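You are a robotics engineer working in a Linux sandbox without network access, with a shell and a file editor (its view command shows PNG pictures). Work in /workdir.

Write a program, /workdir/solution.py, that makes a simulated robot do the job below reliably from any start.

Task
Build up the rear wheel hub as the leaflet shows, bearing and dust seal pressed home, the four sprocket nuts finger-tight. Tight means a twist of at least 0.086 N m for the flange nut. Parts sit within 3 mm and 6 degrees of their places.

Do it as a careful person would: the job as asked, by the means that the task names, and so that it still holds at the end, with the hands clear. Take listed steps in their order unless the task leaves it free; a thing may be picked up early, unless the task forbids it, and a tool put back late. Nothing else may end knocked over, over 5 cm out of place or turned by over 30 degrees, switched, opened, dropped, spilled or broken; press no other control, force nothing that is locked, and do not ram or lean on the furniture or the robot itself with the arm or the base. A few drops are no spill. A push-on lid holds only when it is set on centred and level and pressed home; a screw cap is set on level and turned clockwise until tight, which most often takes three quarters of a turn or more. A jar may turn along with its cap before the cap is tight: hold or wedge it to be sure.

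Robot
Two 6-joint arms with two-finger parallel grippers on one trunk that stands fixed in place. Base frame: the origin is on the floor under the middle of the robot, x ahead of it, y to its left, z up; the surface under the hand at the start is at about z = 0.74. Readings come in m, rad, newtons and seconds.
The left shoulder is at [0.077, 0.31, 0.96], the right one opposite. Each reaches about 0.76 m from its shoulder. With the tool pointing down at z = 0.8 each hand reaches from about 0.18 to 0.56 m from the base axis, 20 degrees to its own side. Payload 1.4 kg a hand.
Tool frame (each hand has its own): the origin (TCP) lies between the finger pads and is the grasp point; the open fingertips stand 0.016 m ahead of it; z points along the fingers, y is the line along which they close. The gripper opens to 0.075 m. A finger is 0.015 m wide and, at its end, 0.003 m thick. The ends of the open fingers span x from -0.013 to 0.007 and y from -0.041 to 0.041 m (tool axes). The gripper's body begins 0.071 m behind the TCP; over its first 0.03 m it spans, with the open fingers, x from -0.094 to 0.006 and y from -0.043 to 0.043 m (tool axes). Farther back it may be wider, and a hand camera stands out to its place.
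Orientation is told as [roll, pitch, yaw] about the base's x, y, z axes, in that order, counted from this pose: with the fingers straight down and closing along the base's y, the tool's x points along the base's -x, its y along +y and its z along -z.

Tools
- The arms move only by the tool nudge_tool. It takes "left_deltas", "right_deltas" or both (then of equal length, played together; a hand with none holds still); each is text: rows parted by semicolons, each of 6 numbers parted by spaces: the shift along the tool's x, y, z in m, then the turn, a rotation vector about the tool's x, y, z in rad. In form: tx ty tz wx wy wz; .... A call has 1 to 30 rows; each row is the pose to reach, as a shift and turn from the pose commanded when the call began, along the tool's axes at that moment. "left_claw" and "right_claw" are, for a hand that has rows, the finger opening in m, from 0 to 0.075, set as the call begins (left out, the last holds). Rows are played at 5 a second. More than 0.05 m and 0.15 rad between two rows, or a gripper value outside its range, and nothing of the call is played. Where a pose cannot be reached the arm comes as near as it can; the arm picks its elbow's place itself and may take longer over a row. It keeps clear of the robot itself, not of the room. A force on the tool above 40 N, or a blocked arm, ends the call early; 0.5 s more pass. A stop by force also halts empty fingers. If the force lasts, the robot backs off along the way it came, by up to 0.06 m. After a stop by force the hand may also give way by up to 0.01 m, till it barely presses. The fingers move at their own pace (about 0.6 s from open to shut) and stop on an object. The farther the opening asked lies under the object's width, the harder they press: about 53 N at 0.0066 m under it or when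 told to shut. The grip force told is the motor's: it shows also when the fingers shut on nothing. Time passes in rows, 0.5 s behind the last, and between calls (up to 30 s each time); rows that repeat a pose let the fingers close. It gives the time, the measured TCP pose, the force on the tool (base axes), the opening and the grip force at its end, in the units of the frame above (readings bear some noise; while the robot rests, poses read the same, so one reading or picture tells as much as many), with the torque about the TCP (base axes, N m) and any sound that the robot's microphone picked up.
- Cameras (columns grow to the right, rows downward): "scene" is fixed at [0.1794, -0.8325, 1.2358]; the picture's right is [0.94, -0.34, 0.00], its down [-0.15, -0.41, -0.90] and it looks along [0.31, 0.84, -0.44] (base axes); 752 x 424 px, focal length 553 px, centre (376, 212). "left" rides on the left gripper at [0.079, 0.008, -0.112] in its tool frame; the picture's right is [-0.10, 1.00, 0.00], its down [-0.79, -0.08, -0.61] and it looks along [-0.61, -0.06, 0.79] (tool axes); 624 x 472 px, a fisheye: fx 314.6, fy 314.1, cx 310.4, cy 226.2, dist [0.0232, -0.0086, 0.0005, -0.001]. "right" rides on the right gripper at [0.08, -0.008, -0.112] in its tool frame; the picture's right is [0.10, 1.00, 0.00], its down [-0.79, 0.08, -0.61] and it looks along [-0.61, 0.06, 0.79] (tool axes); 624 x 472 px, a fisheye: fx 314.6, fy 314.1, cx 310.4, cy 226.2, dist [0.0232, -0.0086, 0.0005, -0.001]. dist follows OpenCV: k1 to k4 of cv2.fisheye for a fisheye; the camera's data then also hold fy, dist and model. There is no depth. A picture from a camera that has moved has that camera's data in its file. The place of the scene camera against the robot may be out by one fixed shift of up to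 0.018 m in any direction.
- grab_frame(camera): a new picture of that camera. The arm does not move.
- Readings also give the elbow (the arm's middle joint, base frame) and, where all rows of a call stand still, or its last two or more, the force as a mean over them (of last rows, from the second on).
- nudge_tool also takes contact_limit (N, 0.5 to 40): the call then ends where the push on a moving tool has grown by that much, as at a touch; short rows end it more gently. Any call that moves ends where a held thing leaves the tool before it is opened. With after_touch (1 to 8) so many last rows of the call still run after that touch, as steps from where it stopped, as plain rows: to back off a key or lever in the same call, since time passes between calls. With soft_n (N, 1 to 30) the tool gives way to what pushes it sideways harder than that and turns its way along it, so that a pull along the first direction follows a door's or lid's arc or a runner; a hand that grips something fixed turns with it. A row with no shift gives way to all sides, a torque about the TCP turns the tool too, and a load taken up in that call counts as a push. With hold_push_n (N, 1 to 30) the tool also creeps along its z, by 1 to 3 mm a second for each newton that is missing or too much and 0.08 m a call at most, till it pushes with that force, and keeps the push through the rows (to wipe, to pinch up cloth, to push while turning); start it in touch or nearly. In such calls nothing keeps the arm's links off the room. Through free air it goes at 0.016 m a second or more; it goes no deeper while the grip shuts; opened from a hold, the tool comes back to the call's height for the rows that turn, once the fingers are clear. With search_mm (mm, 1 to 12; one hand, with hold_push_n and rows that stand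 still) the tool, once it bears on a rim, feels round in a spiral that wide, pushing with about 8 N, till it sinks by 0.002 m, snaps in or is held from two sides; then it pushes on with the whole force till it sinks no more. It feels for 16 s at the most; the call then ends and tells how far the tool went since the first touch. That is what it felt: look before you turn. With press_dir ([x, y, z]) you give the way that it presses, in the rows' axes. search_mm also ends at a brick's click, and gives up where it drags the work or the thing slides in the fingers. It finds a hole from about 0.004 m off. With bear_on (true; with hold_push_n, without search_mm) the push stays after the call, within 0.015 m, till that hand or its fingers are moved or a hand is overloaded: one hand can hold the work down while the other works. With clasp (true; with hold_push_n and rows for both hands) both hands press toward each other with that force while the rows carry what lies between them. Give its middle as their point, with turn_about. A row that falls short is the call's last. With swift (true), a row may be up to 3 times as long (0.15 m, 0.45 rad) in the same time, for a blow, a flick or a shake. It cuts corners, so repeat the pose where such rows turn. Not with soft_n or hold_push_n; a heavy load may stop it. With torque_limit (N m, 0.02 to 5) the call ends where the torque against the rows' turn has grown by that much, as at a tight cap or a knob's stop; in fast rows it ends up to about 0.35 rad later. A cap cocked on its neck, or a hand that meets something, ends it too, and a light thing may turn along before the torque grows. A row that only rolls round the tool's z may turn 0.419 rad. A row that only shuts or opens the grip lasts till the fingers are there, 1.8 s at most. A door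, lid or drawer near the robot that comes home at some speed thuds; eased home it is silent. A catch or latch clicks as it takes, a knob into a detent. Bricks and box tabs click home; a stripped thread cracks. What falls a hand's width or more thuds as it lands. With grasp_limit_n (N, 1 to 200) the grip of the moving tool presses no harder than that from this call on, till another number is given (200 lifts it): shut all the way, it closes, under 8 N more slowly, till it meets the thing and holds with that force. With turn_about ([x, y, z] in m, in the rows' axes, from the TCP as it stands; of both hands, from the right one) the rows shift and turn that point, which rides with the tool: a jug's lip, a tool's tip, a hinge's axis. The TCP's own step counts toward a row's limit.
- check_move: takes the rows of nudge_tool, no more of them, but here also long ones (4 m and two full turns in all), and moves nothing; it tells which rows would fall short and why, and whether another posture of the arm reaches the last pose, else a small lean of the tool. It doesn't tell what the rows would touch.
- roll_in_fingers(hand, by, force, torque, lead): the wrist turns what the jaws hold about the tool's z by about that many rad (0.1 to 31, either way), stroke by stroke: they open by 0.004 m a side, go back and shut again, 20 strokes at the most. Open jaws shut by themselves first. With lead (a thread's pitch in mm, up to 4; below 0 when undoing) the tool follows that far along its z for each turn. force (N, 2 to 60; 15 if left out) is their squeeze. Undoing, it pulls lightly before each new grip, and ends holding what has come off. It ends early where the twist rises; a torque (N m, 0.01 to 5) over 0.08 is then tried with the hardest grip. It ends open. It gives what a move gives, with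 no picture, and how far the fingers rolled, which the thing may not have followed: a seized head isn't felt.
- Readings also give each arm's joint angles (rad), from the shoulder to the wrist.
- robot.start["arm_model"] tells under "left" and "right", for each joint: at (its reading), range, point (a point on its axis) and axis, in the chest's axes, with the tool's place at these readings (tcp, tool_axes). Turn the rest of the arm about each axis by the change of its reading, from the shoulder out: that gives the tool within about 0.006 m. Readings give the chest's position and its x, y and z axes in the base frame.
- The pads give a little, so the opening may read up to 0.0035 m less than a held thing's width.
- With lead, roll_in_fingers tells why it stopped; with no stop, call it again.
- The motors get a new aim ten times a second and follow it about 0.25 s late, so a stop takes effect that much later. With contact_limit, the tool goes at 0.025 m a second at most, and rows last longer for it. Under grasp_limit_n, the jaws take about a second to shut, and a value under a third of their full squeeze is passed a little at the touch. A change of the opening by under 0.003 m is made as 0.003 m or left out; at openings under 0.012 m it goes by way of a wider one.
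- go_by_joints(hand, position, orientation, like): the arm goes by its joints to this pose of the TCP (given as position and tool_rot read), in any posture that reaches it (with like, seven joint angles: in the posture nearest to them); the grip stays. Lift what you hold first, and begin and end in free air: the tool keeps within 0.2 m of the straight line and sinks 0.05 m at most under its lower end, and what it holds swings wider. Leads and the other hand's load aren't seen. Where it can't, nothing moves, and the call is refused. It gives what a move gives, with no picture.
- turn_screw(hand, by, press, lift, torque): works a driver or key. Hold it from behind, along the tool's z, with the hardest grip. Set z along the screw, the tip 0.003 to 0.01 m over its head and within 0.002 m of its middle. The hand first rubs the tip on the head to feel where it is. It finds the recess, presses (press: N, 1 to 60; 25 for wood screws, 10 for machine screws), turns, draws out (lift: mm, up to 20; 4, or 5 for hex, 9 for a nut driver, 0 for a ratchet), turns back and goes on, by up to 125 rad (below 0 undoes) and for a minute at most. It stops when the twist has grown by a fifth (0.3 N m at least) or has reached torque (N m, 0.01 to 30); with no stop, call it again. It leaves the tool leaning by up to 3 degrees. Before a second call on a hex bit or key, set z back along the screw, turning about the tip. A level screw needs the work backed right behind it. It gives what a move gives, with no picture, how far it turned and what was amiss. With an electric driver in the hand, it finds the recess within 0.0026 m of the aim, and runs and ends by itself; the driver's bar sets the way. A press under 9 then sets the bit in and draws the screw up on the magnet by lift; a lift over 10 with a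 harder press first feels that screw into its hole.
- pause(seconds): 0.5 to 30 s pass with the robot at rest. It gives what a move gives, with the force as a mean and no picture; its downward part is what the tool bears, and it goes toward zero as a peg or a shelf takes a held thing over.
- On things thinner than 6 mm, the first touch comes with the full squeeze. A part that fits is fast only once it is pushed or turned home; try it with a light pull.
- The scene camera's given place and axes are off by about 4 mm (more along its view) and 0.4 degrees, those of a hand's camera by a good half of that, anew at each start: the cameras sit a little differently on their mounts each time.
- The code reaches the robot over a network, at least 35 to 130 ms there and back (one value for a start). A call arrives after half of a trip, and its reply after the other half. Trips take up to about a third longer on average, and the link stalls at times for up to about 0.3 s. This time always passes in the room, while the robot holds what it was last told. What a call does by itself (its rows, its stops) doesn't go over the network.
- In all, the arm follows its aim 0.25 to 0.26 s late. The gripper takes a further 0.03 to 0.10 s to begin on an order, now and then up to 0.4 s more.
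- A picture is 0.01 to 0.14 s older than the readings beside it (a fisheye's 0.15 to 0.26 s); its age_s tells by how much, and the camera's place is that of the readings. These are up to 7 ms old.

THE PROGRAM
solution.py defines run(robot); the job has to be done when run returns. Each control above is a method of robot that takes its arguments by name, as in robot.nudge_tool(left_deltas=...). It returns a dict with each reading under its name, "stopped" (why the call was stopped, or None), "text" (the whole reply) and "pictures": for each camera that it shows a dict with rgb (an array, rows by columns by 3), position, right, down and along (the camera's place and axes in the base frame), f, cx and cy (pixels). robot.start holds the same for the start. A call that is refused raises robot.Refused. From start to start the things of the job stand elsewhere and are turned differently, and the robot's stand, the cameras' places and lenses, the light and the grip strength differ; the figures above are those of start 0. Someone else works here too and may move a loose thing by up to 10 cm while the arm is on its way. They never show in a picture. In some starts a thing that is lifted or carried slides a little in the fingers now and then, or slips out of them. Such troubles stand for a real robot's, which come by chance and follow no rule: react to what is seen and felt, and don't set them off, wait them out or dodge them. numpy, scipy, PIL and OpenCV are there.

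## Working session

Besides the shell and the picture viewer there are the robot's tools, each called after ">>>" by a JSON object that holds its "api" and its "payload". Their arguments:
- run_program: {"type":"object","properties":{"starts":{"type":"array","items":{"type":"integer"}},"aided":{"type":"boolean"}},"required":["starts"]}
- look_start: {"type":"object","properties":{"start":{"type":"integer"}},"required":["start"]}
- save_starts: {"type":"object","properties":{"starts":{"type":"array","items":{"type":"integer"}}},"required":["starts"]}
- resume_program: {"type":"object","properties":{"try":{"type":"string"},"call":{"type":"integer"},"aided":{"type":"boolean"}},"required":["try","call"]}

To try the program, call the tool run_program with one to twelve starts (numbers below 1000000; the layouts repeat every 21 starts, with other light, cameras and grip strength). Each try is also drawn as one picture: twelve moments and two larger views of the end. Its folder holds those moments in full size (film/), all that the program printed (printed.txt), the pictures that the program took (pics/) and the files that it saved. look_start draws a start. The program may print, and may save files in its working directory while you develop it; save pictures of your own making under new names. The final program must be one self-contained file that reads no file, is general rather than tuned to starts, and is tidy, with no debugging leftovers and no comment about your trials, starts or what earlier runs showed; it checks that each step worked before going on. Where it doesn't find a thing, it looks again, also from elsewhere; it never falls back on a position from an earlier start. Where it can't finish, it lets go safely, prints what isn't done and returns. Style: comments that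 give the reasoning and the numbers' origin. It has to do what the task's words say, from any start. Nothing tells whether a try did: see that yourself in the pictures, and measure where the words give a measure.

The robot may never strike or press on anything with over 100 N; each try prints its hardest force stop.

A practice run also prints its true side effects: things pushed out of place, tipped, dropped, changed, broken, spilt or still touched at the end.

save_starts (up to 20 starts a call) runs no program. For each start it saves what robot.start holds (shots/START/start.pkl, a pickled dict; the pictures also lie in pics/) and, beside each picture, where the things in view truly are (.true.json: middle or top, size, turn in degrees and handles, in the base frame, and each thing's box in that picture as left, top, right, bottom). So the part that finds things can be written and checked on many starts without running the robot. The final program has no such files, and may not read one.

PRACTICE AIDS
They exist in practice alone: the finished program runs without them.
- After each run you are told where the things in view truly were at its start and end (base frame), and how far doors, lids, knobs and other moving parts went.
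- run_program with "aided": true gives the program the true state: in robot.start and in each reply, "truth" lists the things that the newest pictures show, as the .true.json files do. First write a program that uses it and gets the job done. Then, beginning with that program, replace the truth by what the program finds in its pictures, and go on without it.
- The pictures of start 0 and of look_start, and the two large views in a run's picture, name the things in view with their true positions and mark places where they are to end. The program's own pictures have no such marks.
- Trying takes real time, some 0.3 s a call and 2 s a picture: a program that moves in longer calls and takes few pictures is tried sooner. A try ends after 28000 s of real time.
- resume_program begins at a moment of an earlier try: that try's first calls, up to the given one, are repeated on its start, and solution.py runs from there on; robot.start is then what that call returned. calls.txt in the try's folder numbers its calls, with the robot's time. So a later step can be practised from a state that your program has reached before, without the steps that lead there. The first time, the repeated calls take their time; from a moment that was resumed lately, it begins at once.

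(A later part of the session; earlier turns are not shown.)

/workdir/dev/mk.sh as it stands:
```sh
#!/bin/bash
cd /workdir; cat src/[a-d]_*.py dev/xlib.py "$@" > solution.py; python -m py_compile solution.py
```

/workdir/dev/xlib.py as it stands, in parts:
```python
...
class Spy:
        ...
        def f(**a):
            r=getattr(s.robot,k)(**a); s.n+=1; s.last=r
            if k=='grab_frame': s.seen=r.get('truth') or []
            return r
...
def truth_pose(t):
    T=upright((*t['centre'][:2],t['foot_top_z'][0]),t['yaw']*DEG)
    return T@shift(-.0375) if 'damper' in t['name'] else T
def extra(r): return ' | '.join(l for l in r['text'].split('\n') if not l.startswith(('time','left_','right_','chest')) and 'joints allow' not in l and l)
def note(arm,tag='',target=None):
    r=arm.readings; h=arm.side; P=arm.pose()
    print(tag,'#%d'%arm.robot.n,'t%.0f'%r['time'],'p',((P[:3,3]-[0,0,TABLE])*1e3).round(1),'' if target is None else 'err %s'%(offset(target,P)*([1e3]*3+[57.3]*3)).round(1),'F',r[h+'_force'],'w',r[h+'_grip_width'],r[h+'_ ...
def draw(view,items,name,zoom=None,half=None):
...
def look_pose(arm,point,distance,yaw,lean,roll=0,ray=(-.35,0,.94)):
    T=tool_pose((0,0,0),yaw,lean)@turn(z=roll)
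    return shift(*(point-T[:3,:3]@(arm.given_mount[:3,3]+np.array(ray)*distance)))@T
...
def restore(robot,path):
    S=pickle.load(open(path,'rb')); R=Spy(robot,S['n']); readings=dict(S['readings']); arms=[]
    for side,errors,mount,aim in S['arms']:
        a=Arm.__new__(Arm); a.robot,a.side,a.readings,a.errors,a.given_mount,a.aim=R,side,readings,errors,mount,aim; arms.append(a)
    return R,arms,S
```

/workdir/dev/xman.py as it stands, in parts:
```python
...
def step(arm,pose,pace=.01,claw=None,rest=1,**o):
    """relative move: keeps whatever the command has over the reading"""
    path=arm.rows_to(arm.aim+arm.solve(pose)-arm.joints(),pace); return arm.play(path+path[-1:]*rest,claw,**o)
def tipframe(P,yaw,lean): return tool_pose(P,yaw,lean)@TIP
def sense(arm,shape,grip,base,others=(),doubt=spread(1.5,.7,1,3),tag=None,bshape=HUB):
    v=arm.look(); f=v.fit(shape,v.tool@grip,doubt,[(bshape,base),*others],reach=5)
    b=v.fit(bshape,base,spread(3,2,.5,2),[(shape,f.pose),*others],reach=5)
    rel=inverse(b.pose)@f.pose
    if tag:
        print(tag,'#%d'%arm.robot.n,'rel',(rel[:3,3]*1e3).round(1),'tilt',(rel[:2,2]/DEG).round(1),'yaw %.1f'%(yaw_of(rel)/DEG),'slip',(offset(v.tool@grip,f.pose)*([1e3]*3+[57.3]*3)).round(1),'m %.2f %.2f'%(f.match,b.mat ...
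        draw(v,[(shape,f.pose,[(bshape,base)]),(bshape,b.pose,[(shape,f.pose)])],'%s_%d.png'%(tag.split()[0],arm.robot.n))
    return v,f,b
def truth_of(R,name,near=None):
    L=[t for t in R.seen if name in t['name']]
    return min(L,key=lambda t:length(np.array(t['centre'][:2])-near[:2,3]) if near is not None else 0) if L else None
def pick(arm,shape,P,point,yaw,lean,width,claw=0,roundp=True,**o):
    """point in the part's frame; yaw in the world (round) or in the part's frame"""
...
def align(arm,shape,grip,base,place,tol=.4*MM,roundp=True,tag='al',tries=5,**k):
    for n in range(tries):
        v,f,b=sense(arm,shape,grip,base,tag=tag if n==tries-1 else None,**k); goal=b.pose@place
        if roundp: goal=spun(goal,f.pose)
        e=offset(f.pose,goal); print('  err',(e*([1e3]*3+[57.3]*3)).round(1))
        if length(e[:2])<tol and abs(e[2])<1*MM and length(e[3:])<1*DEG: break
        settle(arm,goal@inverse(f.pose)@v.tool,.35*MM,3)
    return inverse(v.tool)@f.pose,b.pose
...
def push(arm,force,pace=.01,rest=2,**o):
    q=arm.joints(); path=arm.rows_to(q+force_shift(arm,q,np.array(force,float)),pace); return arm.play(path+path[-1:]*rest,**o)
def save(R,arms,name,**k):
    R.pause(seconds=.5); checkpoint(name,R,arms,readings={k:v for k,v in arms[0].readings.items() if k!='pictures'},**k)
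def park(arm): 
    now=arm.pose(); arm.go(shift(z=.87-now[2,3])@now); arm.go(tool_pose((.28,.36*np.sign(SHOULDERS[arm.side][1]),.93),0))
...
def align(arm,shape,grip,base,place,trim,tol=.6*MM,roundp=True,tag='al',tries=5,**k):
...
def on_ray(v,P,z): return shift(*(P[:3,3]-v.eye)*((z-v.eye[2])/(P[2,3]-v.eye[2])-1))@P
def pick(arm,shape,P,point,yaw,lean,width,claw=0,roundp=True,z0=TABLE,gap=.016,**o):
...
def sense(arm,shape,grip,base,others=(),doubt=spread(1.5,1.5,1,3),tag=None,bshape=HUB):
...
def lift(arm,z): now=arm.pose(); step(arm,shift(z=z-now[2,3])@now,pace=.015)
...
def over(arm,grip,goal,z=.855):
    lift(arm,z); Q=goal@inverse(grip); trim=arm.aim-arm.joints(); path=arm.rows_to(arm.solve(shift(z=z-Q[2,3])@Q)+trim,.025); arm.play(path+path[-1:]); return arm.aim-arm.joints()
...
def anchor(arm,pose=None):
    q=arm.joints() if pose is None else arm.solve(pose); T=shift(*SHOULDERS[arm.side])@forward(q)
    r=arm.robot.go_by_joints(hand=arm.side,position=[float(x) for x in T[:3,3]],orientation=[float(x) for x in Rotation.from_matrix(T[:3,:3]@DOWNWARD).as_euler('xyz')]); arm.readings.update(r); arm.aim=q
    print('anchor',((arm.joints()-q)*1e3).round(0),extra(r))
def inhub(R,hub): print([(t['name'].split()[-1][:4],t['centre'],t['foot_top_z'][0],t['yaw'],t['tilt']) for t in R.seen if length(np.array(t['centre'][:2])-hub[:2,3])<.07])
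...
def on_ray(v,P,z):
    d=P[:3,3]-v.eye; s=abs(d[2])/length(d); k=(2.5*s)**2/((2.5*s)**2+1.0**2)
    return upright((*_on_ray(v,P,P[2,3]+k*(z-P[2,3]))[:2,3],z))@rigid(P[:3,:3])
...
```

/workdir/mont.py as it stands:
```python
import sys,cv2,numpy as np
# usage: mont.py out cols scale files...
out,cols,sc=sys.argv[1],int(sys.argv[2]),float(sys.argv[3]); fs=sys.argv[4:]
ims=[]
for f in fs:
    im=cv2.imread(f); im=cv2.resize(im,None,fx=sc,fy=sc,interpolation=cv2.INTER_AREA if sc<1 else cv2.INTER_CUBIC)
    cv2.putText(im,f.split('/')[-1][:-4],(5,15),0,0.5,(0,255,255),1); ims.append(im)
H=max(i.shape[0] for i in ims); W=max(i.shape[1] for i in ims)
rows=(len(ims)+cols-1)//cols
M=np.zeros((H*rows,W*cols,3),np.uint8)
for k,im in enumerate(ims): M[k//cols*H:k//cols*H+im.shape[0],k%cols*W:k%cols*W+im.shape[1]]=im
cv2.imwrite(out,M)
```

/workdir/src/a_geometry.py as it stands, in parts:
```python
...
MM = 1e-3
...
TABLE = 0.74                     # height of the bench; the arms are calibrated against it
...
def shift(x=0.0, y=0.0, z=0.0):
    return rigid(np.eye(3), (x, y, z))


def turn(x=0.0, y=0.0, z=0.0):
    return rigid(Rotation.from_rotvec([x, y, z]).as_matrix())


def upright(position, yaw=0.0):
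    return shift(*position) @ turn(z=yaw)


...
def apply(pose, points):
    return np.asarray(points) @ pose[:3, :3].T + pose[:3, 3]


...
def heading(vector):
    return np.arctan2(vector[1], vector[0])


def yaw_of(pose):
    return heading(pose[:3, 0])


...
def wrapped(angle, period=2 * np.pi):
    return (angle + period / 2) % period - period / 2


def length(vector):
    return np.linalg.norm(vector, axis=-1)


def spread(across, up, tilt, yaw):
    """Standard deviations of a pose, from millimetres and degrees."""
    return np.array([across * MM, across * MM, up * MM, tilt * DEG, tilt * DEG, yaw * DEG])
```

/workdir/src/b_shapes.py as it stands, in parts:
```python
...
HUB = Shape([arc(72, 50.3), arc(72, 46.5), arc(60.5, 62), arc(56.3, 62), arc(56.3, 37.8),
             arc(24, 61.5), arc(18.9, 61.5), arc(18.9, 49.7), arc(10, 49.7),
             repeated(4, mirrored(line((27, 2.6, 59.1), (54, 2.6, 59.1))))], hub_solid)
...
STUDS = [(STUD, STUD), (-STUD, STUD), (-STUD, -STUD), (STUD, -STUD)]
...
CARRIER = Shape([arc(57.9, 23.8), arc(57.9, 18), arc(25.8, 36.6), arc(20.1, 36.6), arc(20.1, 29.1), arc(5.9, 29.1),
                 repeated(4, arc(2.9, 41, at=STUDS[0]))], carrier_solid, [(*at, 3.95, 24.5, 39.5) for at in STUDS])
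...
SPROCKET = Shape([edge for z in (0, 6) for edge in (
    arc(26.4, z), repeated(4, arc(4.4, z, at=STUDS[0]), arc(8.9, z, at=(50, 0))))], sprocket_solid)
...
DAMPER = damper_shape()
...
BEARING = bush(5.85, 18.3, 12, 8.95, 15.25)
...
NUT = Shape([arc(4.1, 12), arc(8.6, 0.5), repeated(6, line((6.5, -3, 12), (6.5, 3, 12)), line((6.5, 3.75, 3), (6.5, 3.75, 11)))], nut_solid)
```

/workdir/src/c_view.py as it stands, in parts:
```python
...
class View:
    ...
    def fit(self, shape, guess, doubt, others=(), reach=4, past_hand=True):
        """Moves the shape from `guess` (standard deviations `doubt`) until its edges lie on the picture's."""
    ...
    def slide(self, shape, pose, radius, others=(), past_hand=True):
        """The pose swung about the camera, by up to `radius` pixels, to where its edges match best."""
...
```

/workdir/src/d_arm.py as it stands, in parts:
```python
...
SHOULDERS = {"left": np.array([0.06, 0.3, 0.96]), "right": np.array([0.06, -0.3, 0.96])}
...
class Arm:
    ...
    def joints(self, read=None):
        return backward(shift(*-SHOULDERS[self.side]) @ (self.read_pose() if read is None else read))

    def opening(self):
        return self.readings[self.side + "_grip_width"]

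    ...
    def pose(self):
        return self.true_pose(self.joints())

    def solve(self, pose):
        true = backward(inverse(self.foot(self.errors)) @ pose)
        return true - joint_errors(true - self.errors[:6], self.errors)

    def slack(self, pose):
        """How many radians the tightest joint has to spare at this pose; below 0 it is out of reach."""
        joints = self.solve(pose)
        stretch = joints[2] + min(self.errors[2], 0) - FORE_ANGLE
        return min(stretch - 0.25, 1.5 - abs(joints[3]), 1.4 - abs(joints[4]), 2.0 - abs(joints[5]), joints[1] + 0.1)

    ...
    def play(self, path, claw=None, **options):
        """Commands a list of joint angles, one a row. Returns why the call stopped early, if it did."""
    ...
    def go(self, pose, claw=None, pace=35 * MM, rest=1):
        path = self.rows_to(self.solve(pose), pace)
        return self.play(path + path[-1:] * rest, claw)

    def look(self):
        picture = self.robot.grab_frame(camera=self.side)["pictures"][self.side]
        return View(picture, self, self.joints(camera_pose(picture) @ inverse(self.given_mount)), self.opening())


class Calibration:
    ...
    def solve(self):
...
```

>>> {"api": "resume_program", "payload": {"try": "017_start19", "call": 386, "aided": true}}

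```text
start 19: the program crashed; ended at 457 s after 9 calls; force stops 0; side effects: none; picture: runs/018_start19/film.png
truly, at the start (base frame, m): rear wheel hub middle [0.407, -0.015, 0.771], turned 0.0 degrees; black distance tube middle [0.483, 0.241, 0.757], turned -138.0 degrees; rubber damper middle [0.397, 0.28, 0.751], turned -27.0 degrees; rubber damper middle [0.742, 0.263, 0.751], turned 23.0 degrees; rubber damper middle [0.539, 0.121, 0.751], turned 96.0 degrees; rubber damper middle [0.543, -0.009, 0.751], turned 16.0 degrees; sprocket carrier middle [0.417, -0.23, 0.761], turned -71.0 degrees; chain sprocket middle [0.603, -0.225, 0.752], turned -70.0 degrees; silver axle collar middle [0.608, 0.148, 0.751], turned 170.0 degrees; wheel bearing middle [0.433, 0.13, 0.746], turned 49.0 degrees; green dust seal middle [0.652, -0.017, 0.744], turned -64.0 degrees; flange nut middle [0.408, -0.356, 0.746], turned 152.0 degrees; flange nut middle [0.471, -0.443, 0.746], turned 110.0 degrees; flange nut middle [0.591, -0.387, 0.746], turned 75.0 degrees; flange nut middle [0.405, -0.43, 0.746], turned 59.0 degrees
truly, at the end (base frame, m): rear wheel hub middle [0.407, -0.015, 0.771], turned 0.0 degrees; rubber damper middle [0.381, 0.012, 0.789], turned 135.0 degrees; rubber damper middle [0.742, 0.263, 0.751], turned 23.0 degrees; rubber damper middle [0.434, -0.042, 0.789], turned -46.0 degrees; rubber damper middle [0.433, 0.012, 0.789], turned 45.0 degrees; sprocket carrier middle [0.417, -0.23, 0.761], turned -71.0 degrees; chain sprocket middle [0.603, -0.225, 0.752], turned -70.0 degrees; silver axle collar middle [0.608, 0.148, 0.751], turned 170.0 degrees; wheel bearing middle [0.407, -0.015, 0.796], turned 31.0 degrees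; green dust seal middle [0.652, -0.017, 0.744], turned -64.0 degrees; flange nut middle [0.408, -0.356, 0.746], turned 152.0 degrees; flange nut middle [0.471, -0.443, 0.746], turned 110.0 degrees; flange nut middle [0.591, -0.387, 0.746], turned 75.0 degrees; flange nut middle [0.405, -0.43, 0.746], turned 59.0 degrees; rear hub leaflet middle [0.795, -0.016, 0.873], turned -91.0 degrees
anchor [-0.  0.  1. -3.  1. -0.] 
damper plan [0.034 0.021 0.013] yaw -0.82 lean 0.8 k 2
  see [708.1 235.5 744.2] m 0.54 err [ 14.   -7.7 -22.3  -0.6   0.5  -2.1]
Traceback (most recent call last):
  File "solution.py", line 796, in run
    grip,trim,k,pl=fetch(R,arm,D,'damper',P,DAMPER,DG2,.030,[spot@turn(z=a) for a in np.arange(0,6.2,.5)],roundp=False); note(arm)
                   ~~~~~^^^^^^^^^^^^^^^^^^^^^^^^^^^^^^^^^^^^^^^^^^^^^^^^^^^^^^^^^^^^^^^^^^^^^^^^^^^^^^^^^^^^^^^^^^^^^^^
  File "solution.py", line 757, in fetch
    grip,trim=pick(arm,shape,P,point,yaw+yaw_of(P)*roundp,lean,width,claw,roundp,z0,gap,**o)
              ~~~~^^^^^^^^^^^^^^^^^^^^^^^^^^^^^^^^^^^^^^^^^^^^^^^^^^^^^^^^^^^^^^^^^^^^^^^^^^
  File "solution.py", line 715, in pick
    last=G(P); arrive(arm,last,trim,drop=.010)
               ~~~~~~^^^^^^^^^^^^^^^^^^^^^^^^^
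  File "solution.py", line 693, in arrive
    arm.play(first+[q-D*(1-s) for s in (0,.35,.65,.85,1,1)],claw)
    ~~~~~~~~^^^^^^^^^^^^^^^^^^^^^^^^^^^^^^^^^^^^^^^^^^^^^^^^^^^^^
  File "solution.py", line 786, in guarded
    z=self.true_pose(np.array(path))[:,2,3]; assert z.min()>TABLE-.12 and np.array(path)[:,2].min()>.3 and np.array(path)[:,2].max()<2.6,'bad path'
                                                    ^^^^^^^^^^^^^^^^^^^^^^^^^^^^^^^^^^^^^^^^^^^^^^^^^^^^^^^^^^^^^^^^^^^^^^^^^^^^^^^^^^^^
AssertionError: bad path
```

```bash
cd /workdir; ls runs/018_start19/pics | grep png; python mont.py v/m.png 3 0.9 $(ls runs/018_start19/pics/*left.png | tail -3)
```

```text
436_left.png
440_left.png
443_left.png
446_left.png
```

View /workdir/v/m.png

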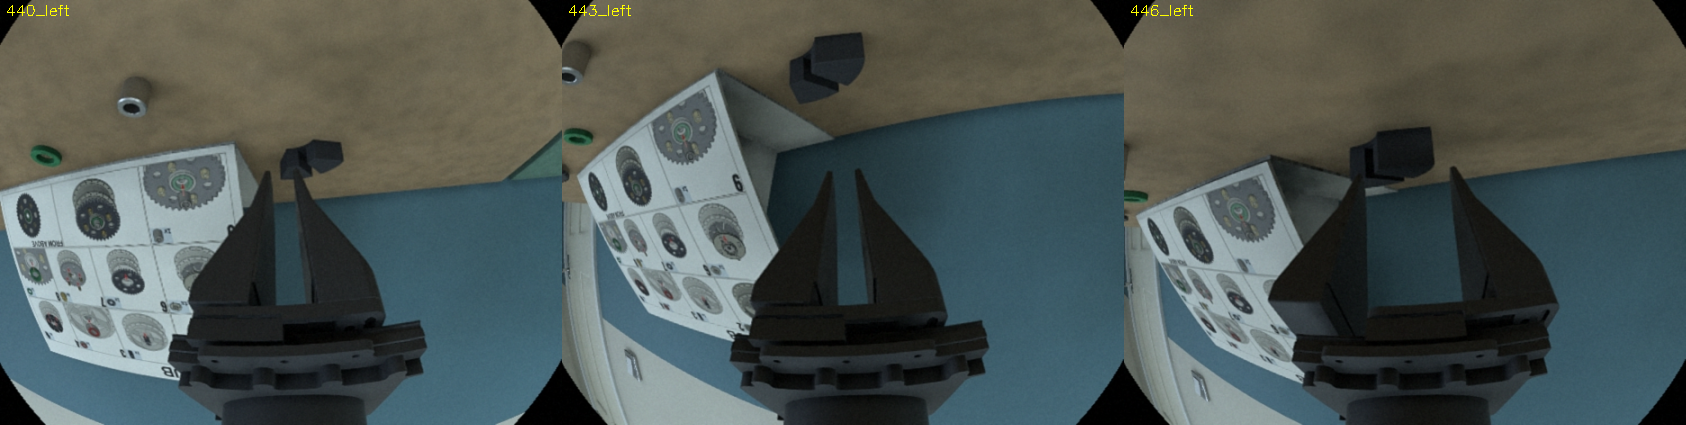

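```bash
cd /workdir; cat > dev/x8.py <<'E'
def run(robot):
    R,arms,S=restore(robot,'/workdir/runs/014_start19/pressed.pkl'); arm=arms[0]; hub,D=S['hub'],S['D']; R.n=386
    arm.readings.update(R.pause(seconds=.5)); anchor(arm); park(arm); arm=arms[1]
    T=lambda n:[shift(*D)@truth_pose(t) for t in S['truth'] if n in t['name']]
    P=T('carrier')[0]; az=lambda P:heading(P[:3,3]-SHOULDERS[arm.side])
    arm.go(look_pose(arm,P[:3,3],.25,az(P),0),rest=4); v=arm.look(); f=v.fit(CARRIER,v.slide(CARRIER,P,30),spread(10,2,.5,5),reach=7); P=upright((*f.pose[:2,3],TABLE),yaw_of(f.pose)); print('carrier',f.match,f.pose[:3,3])
    yaw=yaw_of(P)+np.pi/2*np.round((az(P)-yaw_of(P))/(np.pi/2)); P=upright(P[:3,3],yaw)
    grip,trim=pick(arm,CARRIER,P,(0,0,.027),0,.05,.0516,roundp=False,gap=.014)
    place=min((turn(z=k*np.pi/2) for k in range(4)),key=lambda p:abs(wrapped(yaw_of(hub@p)-az(hub)))); print('yaw',yaw_of(hub@place),az(hub))
    oth=[(DAMPER,hub@turn(z=np.pi/4+k*np.pi/2)@shift(z=.038)) for k in (0,1,3)]+[(BEARING,hub@shift(z=.05))]
    lift(arm,.88); note(arm,'lifted'); print('sag',((arm.aim-arm.joints())*1e3).round(0)); trim=over(arm,grip,hub@place,.88)
    grip,hub,trim=align(arm,CARRIER,grip,hub,place@shift(z=.066),trim,roundp=False,others=oth)
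    save(R,arms,'carrier',hub=hub,truth=S['truth'],D=D,grip=grip,place=place,trim=trim)
    for k in range(2): step(arm,shift(z=-.013)@arm.pose(),pace=.003); sense(arm,CARRIER,grip,hub,oth,tag='down')
    push(arm,(0,0,-4)); sense(arm,CARRIER,grip,hub,oth,tag='down'); push(arm,(0,0,0))
    arm.play([arm.aim]*4,.064); lift(arm,.88); arm.look(); inhub(R,hub)
    save(R,arms,'carried',hub=hub,truth=S['truth'],D=D,place=place)
    P=T('sprocket')[1]; arm.go(look_pose(arm,P[:3,3],.25,az(P),.4),rest=4); v=arm.look(); f=v.fit(SPROCKET,v.slide(SPROCKET,P,30),spread(10,2,.5,5),reach=7); print('sprocket',f.match,f.pose[:3,3],yaw_of(f.pose)); draw(v,[(SPROCKET,f.pose)],'spr.png')
E
dev/mk.sh dev/xman.py dev/x8.py
```

```text
(no output)
```

>>> {"api": "resume_program", "payload": {"try": "017_start19", "call": 386, "aided": true}}

```text
start 19: the program ran to its end; ended at 494 s after 38 calls; force stops 0; side effects: none; picture: runs/019_start19/film.png
truly, at the start (base frame, m): rear wheel hub middle [0.407, -0.015, 0.771], turned 0.0 degrees; black distance tube middle [0.483, 0.241, 0.757], turned -138.0 degrees; rubber damper middle [0.397, 0.28, 0.751], turned -27.0 degrees; rubber damper middle [0.742, 0.263, 0.751], turned 23.0 degrees; rubber damper middle [0.539, 0.121, 0.751], turned 96.0 degrees; rubber damper middle [0.543, -0.009, 0.751], turned 16.0 degrees; sprocket carrier middle [0.417, -0.23, 0.761], turned -71.0 degrees; chain sprocket middle [0.603, -0.225, 0.752], turned -70.0 degrees; silver axle collar middle [0.608, 0.148, 0.751], turned 170.0 degrees; wheel bearing middle [0.433, 0.13, 0.746], turned 49.0 degrees; green dust seal middle [0.652, -0.017, 0.744], turned -64.0 degrees; flange nut middle [0.408, -0.356, 0.746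], turned 152.0 degrees; flange nut middle [0.471, -0.443, 0.746], turned 110.0 degrees; flange nut middle [0.591, -0.387, 0.746], turned 75.0 degrees; flange nut middle [0.405, -0.43, 0.746], turned 59.0 degrees
truly, at the end (base frame, m): rear wheel hub middle [0.407, -0.015, 0.771], turned 0.0 degrees; black distance tube middle [0.407, -0.015, 0.772], turned -176.0 degrees; rubber damper middle [0.381, 0.012, 0.789], turned 135.0 degrees; rubber damper middle [0.742, 0.263, 0.751], turned 23.0 degrees; rubber damper middle [0.434, -0.042, 0.789], turned -46.0 degrees; rubber damper middle [0.433, 0.012, 0.789], turned 45.0 degrees; sprocket carrier middle [0.407, -0.014, 0.806], turned -90.0 degrees; chain sprocket middle [0.603, -0.225, 0.752], turned -70.0 degrees; silver axle collar middle [0.608, 0.148, 0.751], turned 170.0 degrees; wheel bearing middle [0.407, -0.015, 0.796], turned 31.0 degrees; green dust seal middle [0.652, -0.017, 0.744], turned -64.0 degrees; flange nut middle [0.408, -0.356, 0.746], turned 152.0 degrees; flange nut middle [0.471, -0.443, 0.746], turned 110.0 degrees; flange nut middle [0.591, -0.387, 0.746], turned 75.0 degrees; flange nut middle [0.405, -0.43, 0.746], turned 59.0 degrees; rear hub leaflet middle [0.795, -0.016, 0.873], turned -91.0 degrees
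anchor [ 3.  1.  0. -3.  2. -1.] 
carrier 0.8207898073752927 [ 0.4006 -0.238   0.7407]
  see [ 400.7 -238.6  741.1] m 0.79 err [  1.2   0.4 -27.   -0.6  -0.   -0.3]
  see [ 400.8 -238.5  740.9] m 0.83 err [-1.  -0.3  0.3  0.1  0.1  0.1]
  held w 0.0515 54.8 moved [ 0.1  0.2  0.   0.  -0.   0.1] dz 1.0 m 0.84
yaw -0.021191232031709088 0.6856702752526187
lifted #400 t463 p [ 399.5 -237.7  124.9]  F [-0.1, -0.1, -4.8] w 0.0515 55.1 
sag [  1. -24. -18.  24.   9.   3.]
  err [0.7 3.4 0.  1.1 0.1 0.9] m 0.77 0.79
  err [ 0.1 -0.7 -1.9 -0.1 -0.2 -0.4] m 0.79 0.78
  err [-1.1  0.7 -0.   0.2  0.1  0.5] m 0.78 0.79
  err [-0.1  0.1 -1.4  0.1 -0.2 -0.2] m 0.79 0.79
CHECKPOINT carrier 411
down #413 rel [ 0.2  0.5 56.2] tilt [0.1 0.1] yaw 0.2 slip [ 0.  -0.  -0.  -0.  -0.   0.1] dz -0.0 m 0.79 0.75 F [0.4, 0.0, -2.1] w 0.0515
down #415 rel [-0.3  0.5 45.5] tilt [-0.5  0.1] yaw -0.1 slip [ 0.1  0.  -0.  -0.  -0.1 -0.1] dz -0.0 m 0.77 0.74 F [1.7, 1.4, -1.2] w 0.0515
down #417 rel [-0.3  0.5 45.5] tilt [-0.4  0.1] yaw 0.1 slip [ 0.  0.  0. -0.  0. -0.] dz 0.0 m 0.77 0.72 F [-0.2, -0.5, 2.7] w 0.0515
[('hub', [0.407, -0.015, 0.771], 0.74, 0.0, 0), ('tube', [0.407, -0.015, 0.772], 0.755, -176.0, 0), ('damp', [0.381, 0.012, 0.789], 0.778, 135.0, 0), ('damp', [0.434, -0.042, 0.789], 0.778, -46.0, 0), ('damp', [0.433, 0.012, 0.789], 0.778, 45.0, 0), ('carr', [0.407, -0.014, 0.806], 0.785, -90.0, 0), ('bear', [0.407, -0.015, 0.796], 0.79, 31.0, 0)]
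CHECKPOINT carried 422
sprocket 0.8854035766443363 [ 0.5896 -0.2376  0.7504] -1.240887278463417
```

```bash
cd /workdir
cat > dev/x9.py <<'E'
def run(robot):
    R,arms,S=restore(robot,'/workdir/runs/019_start19/carried.pkl'); arm=arms[1]; hub,D=S['hub'],S['D']; car=hub@S['place']@shift(z=.0455)
    az=lambda P:heading(P[:3,3]-SHOULDERS[arm.side]); P=upright((.5896,-.2376,.749),-1.2409); best=None
    for a in np.arange(0,6.28,.1):
      for f in (-1,1):
        for lean in (.1,.2,.3,.4,.5):
          for k in range(4):
            point=(.0495*np.cos(a),.0495*np.sin(a),.0005+.006*np.sin(lean)); yaw=a+f*np.pi/2; pl=turn(z=k*np.pi/2)
            G,H=[tipframe(apply(Q,point),yaw+yaw_of(Q),lean) for Q in (P,car@pl@shift(z=.05))]
            if abs(wrapped(yaw+yaw_of(P)-az(P)))>1.2: continue
            sl=min(arm.slack(G),arm.slack(H)); sc=min(sl,.3)-lean-.1*abs(arm.solve(H)[5])
            if sl>.1 and (best is None or sc>best[0]): best=(sc,point,yaw,lean,pl)
    _,point,yaw,lean,pl=best; print(point,yaw,lean)
    grip,trim=pick(arm,SPROCKET,P,point,yaw,lean,.047,roundp=False,gap=.014,z0=.749)
    lift(arm,.88); note(arm,'lifted'); print('sag',((arm.aim-arm.joints())*1e3).round(0)); trim=over(arm,grip,car@pl,.88); oth=[(HUB,hub)]
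    grip,car,trim=align(arm,SPROCKET,grip,car,pl@shift(z=.046),trim,roundp=False,others=oth,bshape=CARRIER,doubt=spread(2,3,3,3))
    save(R,arms,'sprocket',hub=hub,truth=S['truth'],D=D,grip=grip,car=car,trim=trim)
    step(arm,shift(z=-.012)@arm.pose(),pace=.003); sense(arm,SPROCKET,grip,car,oth,tag='down',bshape=CARRIER)
    push(arm,(0,0,-2)); sense(arm,SPROCKET,grip,car,oth,tag='down',bshape=CARRIER)
    arm.play([arm.aim]*4,.056); lift(arm,.88); arm.look(); inhub(R,hub)
    save(R,arms,'sprocketed',hub=hub,truth=S['truth'],D=D,car=car)
E
dev/mk.sh dev/xman.py dev/x9.py
```

```text
(no output)
```

>>> {"api": "resume_program", "payload": {"try": "019_start19", "call": 422, "aided": true}}

```text
start 19: the program crashed; ended at 501 s after 7 calls; force stops 0; side effects: rh sprocket is still touched; picture: runs/020_start19/film.png
truly, at the start (base frame, m): rear wheel hub middle [0.407, -0.015, 0.771], turned 0.0 degrees; black distance tube middle [0.483, 0.241, 0.757], turned -138.0 degrees; rubber damper middle [0.397, 0.28, 0.751], turned -27.0 degrees; rubber damper middle [0.742, 0.263, 0.751], turned 23.0 degrees; rubber damper middle [0.539, 0.121, 0.751], turned 96.0 degrees; rubber damper middle [0.543, -0.009, 0.751], turned 16.0 degrees; sprocket carrier middle [0.417, -0.23, 0.761], turned -71.0 degrees; chain sprocket middle [0.603, -0.225, 0.752], turned -70.0 degrees; silver axle collar middle [0.608, 0.148, 0.751], turned 170.0 degrees; wheel bearing middle [0.433, 0.13, 0.746], turned 49.0 degrees; green dust seal middle [0.652, -0.017, 0.744], turned -64.0 degrees; flange nut middle [0.408, -0.356, 0.746], turned 152.0 degrees; flange nut middle [0.471, -0.443, 0.746], turned 110.0 degrees; flange nut middle [0.591, -0.387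, 0.746], turned 75.0 degrees; flange nut middle [0.405, -0.43, 0.746], turned 59.0 degrees
truly, at the end (base frame, m): rear wheel hub middle [0.407, -0.015, 0.771], turned 0.0 degrees; black distance tube middle [0.407, -0.015, 0.772], turned -176.0 degrees; rubber damper middle [0.381, 0.012, 0.789], turned 135.0 degrees; rubber damper middle [0.742, 0.263, 0.751], turned 23.0 degrees; rubber damper middle [0.434, -0.042, 0.789], turned -46.0 degrees; rubber damper middle [0.433, 0.012, 0.789], turned 45.0 degrees; sprocket carrier middle [0.407, -0.014, 0.806], turned -90.0 degrees; chain sprocket middle [0.602, -0.227, 0.752], turned -70.0 degrees; silver axle collar middle [0.608, 0.148, 0.751], turned 170.0 degrees; wheel bearing middle [0.407, -0.015, 0.796], turned 31.0 degrees; green dust seal middle [0.652, -0.017, 0.744], turned -64.0 degrees; flange nut middle [0.408, -0.356, 0.746], turned 152.0 degrees; flange nut middle [0.471, -0.443, 0.746], turned 110.0 degrees; flange nut middle [0.591, -0.387, 0.746], turned 75.0 degrees; flange nut middle [0.405, -0.43, 0.746], turned 59.0 degrees; rear hub leaflet middle [0.795, -0.016, 0.873], turned -91.0 degrees
(np.float64(0.027441529640868496), np.float64(-0.041197238390083095), np.float64(0.0010990004998809688)) 6.870796326794897 0.1
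  see [ 592.7 -235.9  750.9] m 0.86 err [  3.6   2.1 -17.8  -0.2   0.2   0.3]
  see [ 594.2 -236.3  750.8] m 0.84 err [ 0.8  0.3 -1.  -0.3 -0.   0. ]
  held w 0.0467 54.7 moved [-1.7 -1.5  0.   0.3  0.1 -0.1] dz 1.8 m 0.82
Traceback (most recent call last):
  File "solution.py", line 805, in run
    lift(arm,.88); note(arm,'lifted'); print('sag',((arm.aim-arm.joints())*1e3).round(0)); trim=over(arm,grip,car@pl,.88); oth=[(HUB,hub)]
    ~~~~^^^^^^^^^
  File "solution.py", line 728, in lift
    def lift(arm,z): now=arm.pose(); step(arm,shift(z=z-now[2,3])@now,pace=.015)
                                     ~~~~^^^^^^^^^^^^^^^^^^^^^^^^^^^^^^^^^^^^^^^
  File "solution.py", line 640, in step
    path=arm.rows_to(arm.aim+arm.solve(pose)-arm.joints(),pace); return arm.play(path+path[-1:]*rest,claw,**o)
                                                                        ~~~~~~~~^^^^^^^^^^^^^^^^^^^^^^^^^^^^^^
  File "solution.py", line 786, in guarded
    z=self.true_pose(np.array(path))[:,2,3]; assert z.min()>TABLE-.12 and np.array(path)[:,2].min()>.3 and np.array(path)[:,2].max()<2.6,'bad path'
                                                    ^^^^^^^^^^^^^^^^^^^^^^^^^^^^^^^^^^^^^^^^^^^^^^^^^^^^^^^^^^^^^^^^^^^^^^^^^^^^^^^^^^^^
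AssertionError: bad path
```

```bash
cd /workdir; sed -i 's/sl=min(arm.slack(G),arm.slack(H));/sl=min(arm.slack(G),arm.slack(H),arm.slack(shift(z=.13)@G),arm.slack(shift(z=.04)@H));/' dev/x9.py; dev/mk.sh dev/xman.py dev/x9.py
```

```text
(no output)
```

>>> {"api": "resume_program", "payload": {"try": "019_start19", "call": 422, "aided": true}}

```text
start 19: the program ran to its end; ended at 533 s after 33 calls; force stops 0; side effects: none; picture: runs/021_start19/film.png
truly, at the start (base frame, m): rear wheel hub middle [0.407, -0.015, 0.771], turned 0.0 degrees; black distance tube middle [0.483, 0.241, 0.757], turned -138.0 degrees; rubber damper middle [0.397, 0.28, 0.751], turned -27.0 degrees; rubber damper middle [0.742, 0.263, 0.751], turned 23.0 degrees; rubber damper middle [0.539, 0.121, 0.751], turned 96.0 degrees; rubber damper middle [0.543, -0.009, 0.751], turned 16.0 degrees; sprocket carrier middle [0.417, -0.23, 0.761], turned -71.0 degrees; chain sprocket middle [0.603, -0.225, 0.752], turned -70.0 degrees; silver axle collar middle [0.608, 0.148, 0.751], turned 170.0 degrees; wheel bearing middle [0.433, 0.13, 0.746], turned 49.0 degrees; green dust seal middle [0.652, -0.017, 0.744], turned -64.0 degrees; flange nut middle [0.408, -0.356, 0.746], turned 152.0 degrees; flange nut middle [0.471, -0.443, 0.746], turned 110.0 degrees; flange nut middle [0.591, -0.387, 0.746], turned 75.0 degrees; flange nut middle [0.405, -0.43, 0.746], turned 59.0 degrees
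truly, at the end (base frame, m): rear wheel hub middle [0.407, -0.015, 0.771], turned 0.0 degrees; rubber damper middle [0.742, 0.263, 0.751], turned 23.0 degrees; sprocket carrier middle [0.407, -0.014, 0.806], turned -90.0 degrees; chain sprocket middle [0.407, -0.014, 0.813], turned -90.0 degrees; silver axle collar middle [0.608, 0.148, 0.751], turned 170.0 degrees; green dust seal middle [0.652, -0.017, 0.744], turned -64.0 degrees; flange nut middle [0.408, -0.356, 0.746], turned 152.0 degrees; flange nut middle [0.471, -0.443, 0.746], turned 110.0 degrees; flange nut middle [0.591, -0.387, 0.746], turned 75.0 degrees; flange nut middle [0.405, -0.43, 0.746], turned 59.0 degrees; rear hub leaflet middle [0.795, -0.016, 0.873], turned -91.0 degrees
(np.float64(-0.03593364905790693), np.float64(-0.03404442487960672), np.float64(0.0016920159847703673)) 2.329203673205104 0.2
  see [ 590.5 -235.5  750. ] m 0.88 err [  1.1   2.7 -18.9  -0.2   0.2   0.1]
  see [ 590.4 -235.3  750. ] m 0.87 err [-1.1  1.3  0.9 -0.5  0.1  0.2]
  see [ 590.7 -235.8  750.1] m 0.87 err [ 0.9 -1.5  1.3  0.3  0.1 -0.4]
  see [ 590.6 -236.   750. ] m 0.87 err [-0.5 -0.3 -0.4 -0.2 -0.1  0.1]
  held w 0.048 55.4 moved [ 0.1  0.2  0.  -0.1  0.1  0. ] dz 0.9 m 0.87
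lifted #434 t508 p [ 533.8 -216.3  109.7]  F [-0.9, -0.2, -6.1] w 0.048 55.3 
sag [  2. -44. -29.  -5.  12.   0.]
  err [ 0.2 -2.  -8.6 -0.9  0.9 -0.4] m 0.82 0.64
  err [ 0.9  1.  -0.5  0.1 -0.4  0.5] m 0.84 0.76
  err [ 0.7  0.2 -1.9 -0.8  0.9  0. ] m 0.84 0.70
  err [-0.7 -0.3  3.   1.  -0.3 -0.3] m 0.83 0.72
al #446 rel [-0.2  0.1 45.9] tilt [0.7 0.3] yaw -91.2 slip [-0.6 -0.2  0.9  0.3 -0.2  0.1] dz 0.9 m 0.83 0.74 F [0.6, -0.4, -4.7] w 0.048
  err [ 0.2 -0.1  0.1  0.3 -0.8  1.2] m 0.83 0.74
CHECKPOINT sprocket 447
down #449 rel [-0.7 -0.1 40.1] tilt [ 0.4 -0.2] yaw -90.5 slip [-0. -0.  0.  0.  0. -0.] dz 0.0 m 0.84 0.68 F [0.3, -1.0, -2.1] w 0.048
down #451 rel [-0.2  0.1 39.4] tilt [ 0.1 -0.4] yaw -90.3 slip [-0.1 -0.   0.   0.   0.   0. ] dz 0.0 m 0.84 0.66 F [1.8, 1.5, 2.1] w 0.048
[('hub', [0.407, -0.015, 0.771], 0.74, 0.0, 0), ('carr', [0.407, -0.014, 0.806], 0.785, -90.0, 0), ('spro', [0.407, -0.014, 0.813], 0.81, -90.0, 0)]
CHECKPOINT sprocketed 455
```

```bash
cd /workdir
cat > dev/x10.py <<'E'
def nut(R,arm,tag,near):
    arm.look(); t=truth_of(R,'nut',near); r=arm.readings
    print(tag,'#%d'%R.n,t and (t['centre'],t['foot_top_z'][0],t['yaw'],t['tilt']),'tipz %.1f'%((apply(arm.pose(),(0,0,.016))[2]-TABLE)*1e3),'F',r['right_force'],'T',r['right_wrist_torque'],'w',arm.opening(),'lag6 %.0f'%((arm.aim-arm.joints())[5]*1e3),extra(r))
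def run(robot):
    R,arms,S=restore(robot,'/workdir/runs/021_start19/sprocketed.pkl'); arm=arms[1]; hub,D,car=S['hub'],S['D'],S['car']
    T=lambda n:[shift(*D)@truth_pose(t) for t in S['truth'] if n in t['name']]
    az=lambda P:heading(P[:3,3]-SHOULDERS[arm.side]); P=T('nut')[0]
    arm.go(look_pose(arm,P[:3,3],.2,az(P),0),rest=4); v=arm.look(); f=v.fit(NUT,v.slide(NUT,P,30),spread(5,2,.5,10)); print('nut',f.match,f.pose[:3,3]); P=on_ray(v,upright(f.pose[:3,3],yaw_of(f.pose)),TABLE)
    P=P@turn(z=np.pi/3*np.round((az(P)-yaw_of(P)-np.pi/2)/(np.pi/3)))
    grip,trim=pick(arm,NUT,P,(0,0,.004),np.pi/2,0,.013,roundp=False,gap=.014)
    stud=min((shift(x*MM,y*MM) for x,y in STUDS),key=lambda s:length((car@s)[:2,3]-SHOULDERS['right'][:2]))
    place=stud@turn(z=az(car@stud)+1.0-np.pi/2-yaw_of(car)); oth=[(SPROCKET,car@shift(z=.0245))]
    trim=over(arm,grip,car@place,.87)
    grip,car,trim=align(arm,NUT,grip,car,place@shift(z=.045),trim,others=oth,bshape=CARRIER,doubt=spread(1,1,.5,3))
    save(R,arms,'nut',hub=hub,truth=S['truth'],D=D,grip=grip,car=car,trim=trim,stud=stud)
    step(arm,shift(z=-.012)@arm.pose(),pace=.002); nut(R,arm,'down',car@stud); push(arm,(0,0,-3)); nut(R,arm,'push',car@stud)
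    save(R,arms,'nutdown',hub=hub,truth=S['truth'],D=D,grip=grip,car=car,trim=trim,stud=stud)
    A=arm.pose(); lag=arm.aim-arm.joints()
    for k in range(4):
        arm.play([arm.solve(A@turn(z=.5*k+.125*j))+lag for j in (1,2,3,4,4)]); nut(R,arm,'turn',car@stud)
E
dev/mk.sh dev/xman.py dev/x10.py
```

```text
(no output)
```

>>> {"api": "resume_program", "payload": {"try": "021_start19", "call": 455, "aided": true}}

```text
start 19: the program ran to its end; ended at 577 s after 35 calls; force stops 0; side effects: rh nut1 is still touched; picture: runs/022_start19/film.png
truly, at the start (base frame, m): rear wheel hub middle [0.407, -0.015, 0.771], turned 0.0 degrees; black distance tube middle [0.483, 0.241, 0.757], turned -138.0 degrees; rubber damper middle [0.397, 0.28, 0.751], turned -27.0 degrees; rubber damper middle [0.742, 0.263, 0.751], turned 23.0 degrees; rubber damper middle [0.539, 0.121, 0.751], turned 96.0 degrees; rubber damper middle [0.543, -0.009, 0.751], turned 16.0 degrees; sprocket carrier middle [0.417, -0.23, 0.761], turned -71.0 degrees; chain sprocket middle [0.603, -0.225, 0.752], turned -70.0 degrees; silver axle collar middle [0.608, 0.148, 0.751], turned 170.0 degrees; wheel bearing middle [0.433, 0.13, 0.746], turned 49.0 degrees; green dust seal middle [0.652, -0.017, 0.744], turned -64.0 degrees; flange nut middle [0.408, -0.356, 0.746], turned 152.0 degrees; flange nut middle [0.471, -0.443, 0.746], turned 110.0 degrees; flange nut middle [0.591, -0.387, 0.746], turned 75.0 degrees; flange nut middle [0.405, -0.43, 0.746], turned 59.0 degrees
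truly, at the end (base frame, m): rear wheel hub middle [0.407, -0.015, 0.771], turned 0.0 degrees; rubber damper middle [0.742, 0.263, 0.751], turned 23.0 degrees; sprocket carrier middle [0.406, -0.015, 0.806], turned -90.0 degrees; chain sprocket middle [0.405, -0.015, 0.813], turned -90.0 degrees; silver axle collar middle [0.608, 0.148, 0.751], turned 170.0 degrees; green dust seal middle [0.652, -0.017, 0.744], turned -64.0 degrees; flange nut middle [0.374, -0.047, 0.829], turned 133.0 degrees; flange nut middle [0.471, -0.443, 0.746], turned 110.0 degrees; flange nut middle [0.591, -0.387, 0.746], turned 75.0 degrees; flange nut middle [0.405, -0.43, 0.746], turned 59.0 degrees; rear hub leaflet middle [0.795, -0.016, 0.873], turned -91.0 degrees
nut 0.7291682325990471 [ 0.3897 -0.3648  0.7392]
  see [ 389.6 -363.8  740.6] m 0.79 err [ -0.    1.5 -19.9  -0.5   0.2   1.1]
  see [ 388.2 -364.   742.5] m 0.79 err [-0.3 -0.2 -0.2  0.2 -0.1  0.6]
  held w 0.012 54.8 moved [ 0.  -0.3  0.   0.3 -0.  -0.7] dz 1.7 m 0.75
  err [-2.8  0.1 -0.5 -1.   0.9 -0. ] m 0.82 0.81
  err [-0.8  1.3  1.2  0.2 -0.  -0. ] m 0.85 0.85
  err [-0.  -1.5 -3.5 -0.3 -0.1  0. ] m 0.80 0.82
  err [-1.3  0.1  1.4  0.1  0.3  0. ] m 0.84 0.83
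al #476 rel [-31.8 -32.6  45.1] tilt [0.  0.2] yaw 6.8 slip [ 0.   0.2  0.   0.2  0.  -0.2] dz 0.5 m 0.87 0.81 F [-2.4, -1.9, -0.4] w 0.012
  err [-0.1  0.8 -0.1  0.2 -0.  -0. ] m 0.87 0.81
CHECKPOINT nut 477
down #479 ([0.374, -0.047, 0.829], 0.823, -113.0, 0) tipz 86.1 F [1.1, 1.8, 3.7] T [-0.01, 0.1, 0.03] w 0.012 lag6 1 
push #481 ([0.374, -0.047, 0.829], 0.823, -113.0, 0) tipz 86.1 F [1.7, 2.2, 4.4] T [-0.11, 0.08, -0.01] w 0.012 lag6 1 
CHECKPOINT nutdown 482
turn #484 ([0.374, -0.047, 0.829], 0.823, -141.0, 0) tipz 85.9 F [-0.8, -1.3, 1.9] T [0.02, 0.02, 0.02] w 0.012 lag6 11 
turn #486 ([0.374, -0.047, 0.829], 0.823, -170.0, 0) tipz 85.9 F [0.1, 0.9, 2.7] T [-0.08, 0.01, 0.02] w 0.012 lag6 10 
turn #488 ([0.374, -0.047, 0.829], 0.823, 162.0, 0) tipz 85.8 F [-1.5, -3.1, 2.4] T [-0.04, 0.01, 0.04] w 0.012 lag6 6 
turn #490 ([0.374, -0.047, 0.829], 0.823, 133.0, 0) tipz 86.0 F [1.3, 0.3, 3.0] T [0.06, -0.14, 0.0] w 0.012 lag6 12
```

```bash
cd /workdir; sed -n '1,3p' dev/x10.py > dev/xnut.py; cat > dev/x11.py <<'E'
def run(robot):
    R,arms,S=restore(robot,'/workdir/runs/022_start19/nutdown.pkl'); arm=arms[1]; hub,D,car,stud=S['hub'],S['D'],S['car'],S['stud']
    for k in range(5):
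        r=R.roll_in_fingers(hand='right',by=12.5,lead=1.25,torque=.12); arm.readings.update(r); print('t',r['time'],'q',arm.joints().round(2),r['stopped']); nut(R,arm,'roll',car@stud); inhub(R,hub)
        if r['stopped']: break
    print(r['text'])
E
dev/mk.sh dev/xman.py dev/xnut.py dev/x11.py
```

```text
(no output)
```

>>> {"api": "resume_program", "payload": {"try": "022_start19", "call": 482, "aided": true}}

```text
start 19: the program ran to its end; ended at 752 s after 6 calls; force stops 0; side effects: none; picture: runs/023_start19/film.png
truly, at the start (base frame, m): rear wheel hub middle [0.407, -0.015, 0.771], turned 0.0 degrees; black distance tube middle [0.483, 0.241, 0.757], turned -138.0 degrees; rubber damper middle [0.397, 0.28, 0.751], turned -27.0 degrees; rubber damper middle [0.742, 0.263, 0.751], turned 23.0 degrees; rubber damper middle [0.539, 0.121, 0.751], turned 96.0 degrees; rubber damper middle [0.543, -0.009, 0.751], turned 16.0 degrees; sprocket carrier middle [0.417, -0.23, 0.761], turned -71.0 degrees; chain sprocket middle [0.603, -0.225, 0.752], turned -70.0 degrees; silver axle collar middle [0.608, 0.148, 0.751], turned 170.0 degrees; wheel bearing middle [0.433, 0.13, 0.746], turned 49.0 degrees; green dust seal middle [0.652, -0.017, 0.744], turned -64.0 degrees; flange nut middle [0.408, -0.356, 0.746], turned 152.0 degrees; flange nut middle [0.471, -0.443, 0.746], turned 110.0 degrees; flange nut middle [0.591, -0.387, 0.746], turned 75.0 degrees; flange nut middle [0.405, -0.43, 0.746], turned 59.0 degrees
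truly, at the end (base frame, m): rear wheel hub middle [0.406, -0.016, 0.771], turned 1.0 degrees; black distance tube middle [0.406, -0.016, 0.772], turned -175.0 degrees; rubber damper middle [0.742, 0.263, 0.751], turned 23.0 degrees; sprocket carrier middle [0.405, -0.014, 0.806], turned -90.0 degrees; chain sprocket middle [0.405, -0.014, 0.813], turned -90.0 degrees; silver axle collar middle [0.608, 0.148, 0.751], turned 170.0 degrees; wheel bearing middle [0.406, -0.016, 0.796], turned 33.0 degrees; green dust seal middle [0.652, -0.017, 0.744], turned -64.0 degrees; flange nut middle [0.373, -0.046, 0.829], turned 85.0 degrees; flange nut middle [0.471, -0.443, 0.746], turned 110.0 degrees; flange nut middle [0.591, -0.387, 0.746], turned 75.0 degrees; flange nut middle [0.405, -0.43, 0.746], turned 59.0 degrees; rear hub leaflet middle [0.795, -0.016, 0.873], turned -91.0 degrees
t 646.6 q [ 0.57  0.53  1.73  0.89 -0.1   2.04] None
roll #484 ([0.376, -0.047, 0.829], 0.823, 73.0, 0) tipz 80.7 F [-2.0, -1.3, 3.5] T [-0.04, 0.04, 0.01] w 0.0747 lag6 -2937 fingers rolled: 2.827 | strokes: 5
[('hub', [0.407, -0.015, 0.771], 0.74, 0.0, 0), ('carr', [0.407, -0.014, 0.806], 0.785, -89.0, 0), ('spro', [0.407, -0.014, 0.813], 0.81, -88.0, 0), ('bear', [0.407, -0.015, 0.796], 0.79, 31.0, 0), ('nut', [0.376, -0.047, 0.829], 0.823, 73.0, 0)]
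t 726.8 q [ 0.56  0.52  1.72  0.87 -0.1   2.05] None
roll #486 ([0.374, -0.046, 0.829], 0.823, 71.0, 0) tipz 85.2 F [0.1, 0.1, -0.7] T [-0.02, 0.02, 0.04] w 0.075 lag6 -2951 fingers rolled: 0.052 | strokes: 3
[('hub', [0.406, -0.016, 0.771], 0.74, 1.0, 0), ('tube', [0.406, -0.016, 0.772], 0.755, -175.0, 0), ('carr', [0.406, -0.015, 0.806], 0.785, -90.0, 0), ('spro', [0.406, -0.015, 0.813], 0.81, -90.0, 0), ('bear', [0.406, -0.016, 0.796], 0.79, 32.0, 0), ('nut', [0.374, -0.046, 0.829], 0.823, 71.0, 0)]
t 751.7 q [ 0.54  0.52  1.74  0.89 -0.09  2.05] the grip shut on nothing
roll #488 ([0.373, -0.046, 0.829], 0.823, 85.0, 0) tipz 80.2 F [-2.0, -0.6, -0.6] T [0.02, -0.06, 0.02] w 0.0 lag6 -2948 fingers rolled: 0.0 | strokes: 0 | stopped: the grip shut on nothing
[('hub', [0.406, -0.016, 0.771], 0.74, 1.0, 0), ('tube', [0.406, -0.016, 0.772], 0.755, -175.0, 0), ('carr', [0.405, -0.014, 0.806], 0.785, -90.0, 0), ('spro', [0.405, -0.014, 0.813], 0.81, -90.0, 0), ('bear', [0.406, -0.016, 0.796], 0.79, 33.0, 0), ('nut', [0.373, -0.046, 0.829], 0.823, 85.0, 0)]
time: 751.7
left_position: [0.2825, 0.3656, 0.9265]
left_tool_rot: [0.014, 0.021, -0.002]
left_force: [0.7, 0.1, 0.6]
left_mean force: [0.41, -0.04, 0.09]
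left_wrist_torque: [-0.02, -0.01, 0.02]
left_grip_width: 0.0115
left_grip_force: 0.1
left_joint angles: [-0.23, 0.051, 0.0, 1.991, 1.117, 1.588, -0.232]
left_elbow: [0.092, 0.308, 1.224]
right_position: [0.3711, -0.0479, 0.8425]
right_tool_rot: [-0.052, 0.08, -1.508]
right_force: [-2.0, -0.6, -0.6]
right_mean force: [-1.22, -0.67, 0.01]
right_wrist_torque: [0.02, -0.06, 0.02]
right_grip_width: 0.0
right_grip_force: 0.0
right_joint angles: [0.545, 0.522, 0.0, 1.74, 0.888, 1.475, 2.049]
right_elbow: [0.1901, -0.221, 1.1892]
chest position: [-0.0001, 0.0002, 0.9601]
chest axes: [[1.0, 0.0, 0.0], [0.0, 1.0, 0.0], [0.0, 0.0, 1.0]]
fingers rolled: 0.0
strokes: 0
stopped: the grip shut on nothing
```

```bash
cd /workdir; cat > dev/x11.py <<'E'
def run(robot):
    R,arms,S=restore(robot,'/workdir/runs/022_start19/nutdown.pkl'); arm=arms[1]; hub,D,car,stud=S['hub'],S['D'],S['car'],S['stud']
    A=arm.pose(); lag=arm.aim-arm.joints(); lag[5]=0; N=15; W=2*np.pi/3
    for k in range(14):
        P=lambda s:arm.solve(A@turn(z=W*s)@shift(z=(k+s)*1.25*MM/3*0))+lag
        arm.play([arm.aim]*(3 if k else 0)+[P(j/N) for j in range(1,N+1)]+[P(1)],0); nut(R,arm,'t%.0f'%arm.readings['time'],car@stud)
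        arm.play([arm.aim]*2+[P(j/N) for j in range(N-1,-1,-1)]+[P(0)],.022)
    nut(R,arm,'end',car@stud); inhub(R,hub); save(R,arms,'turned',hub=hub,truth=S['truth'],D=D,car=car,stud=stud,A=A,lag=lag)
E
dev/mk.sh dev/xman.py dev/xnut.py dev/x11.py
```

```text
(no output)
```

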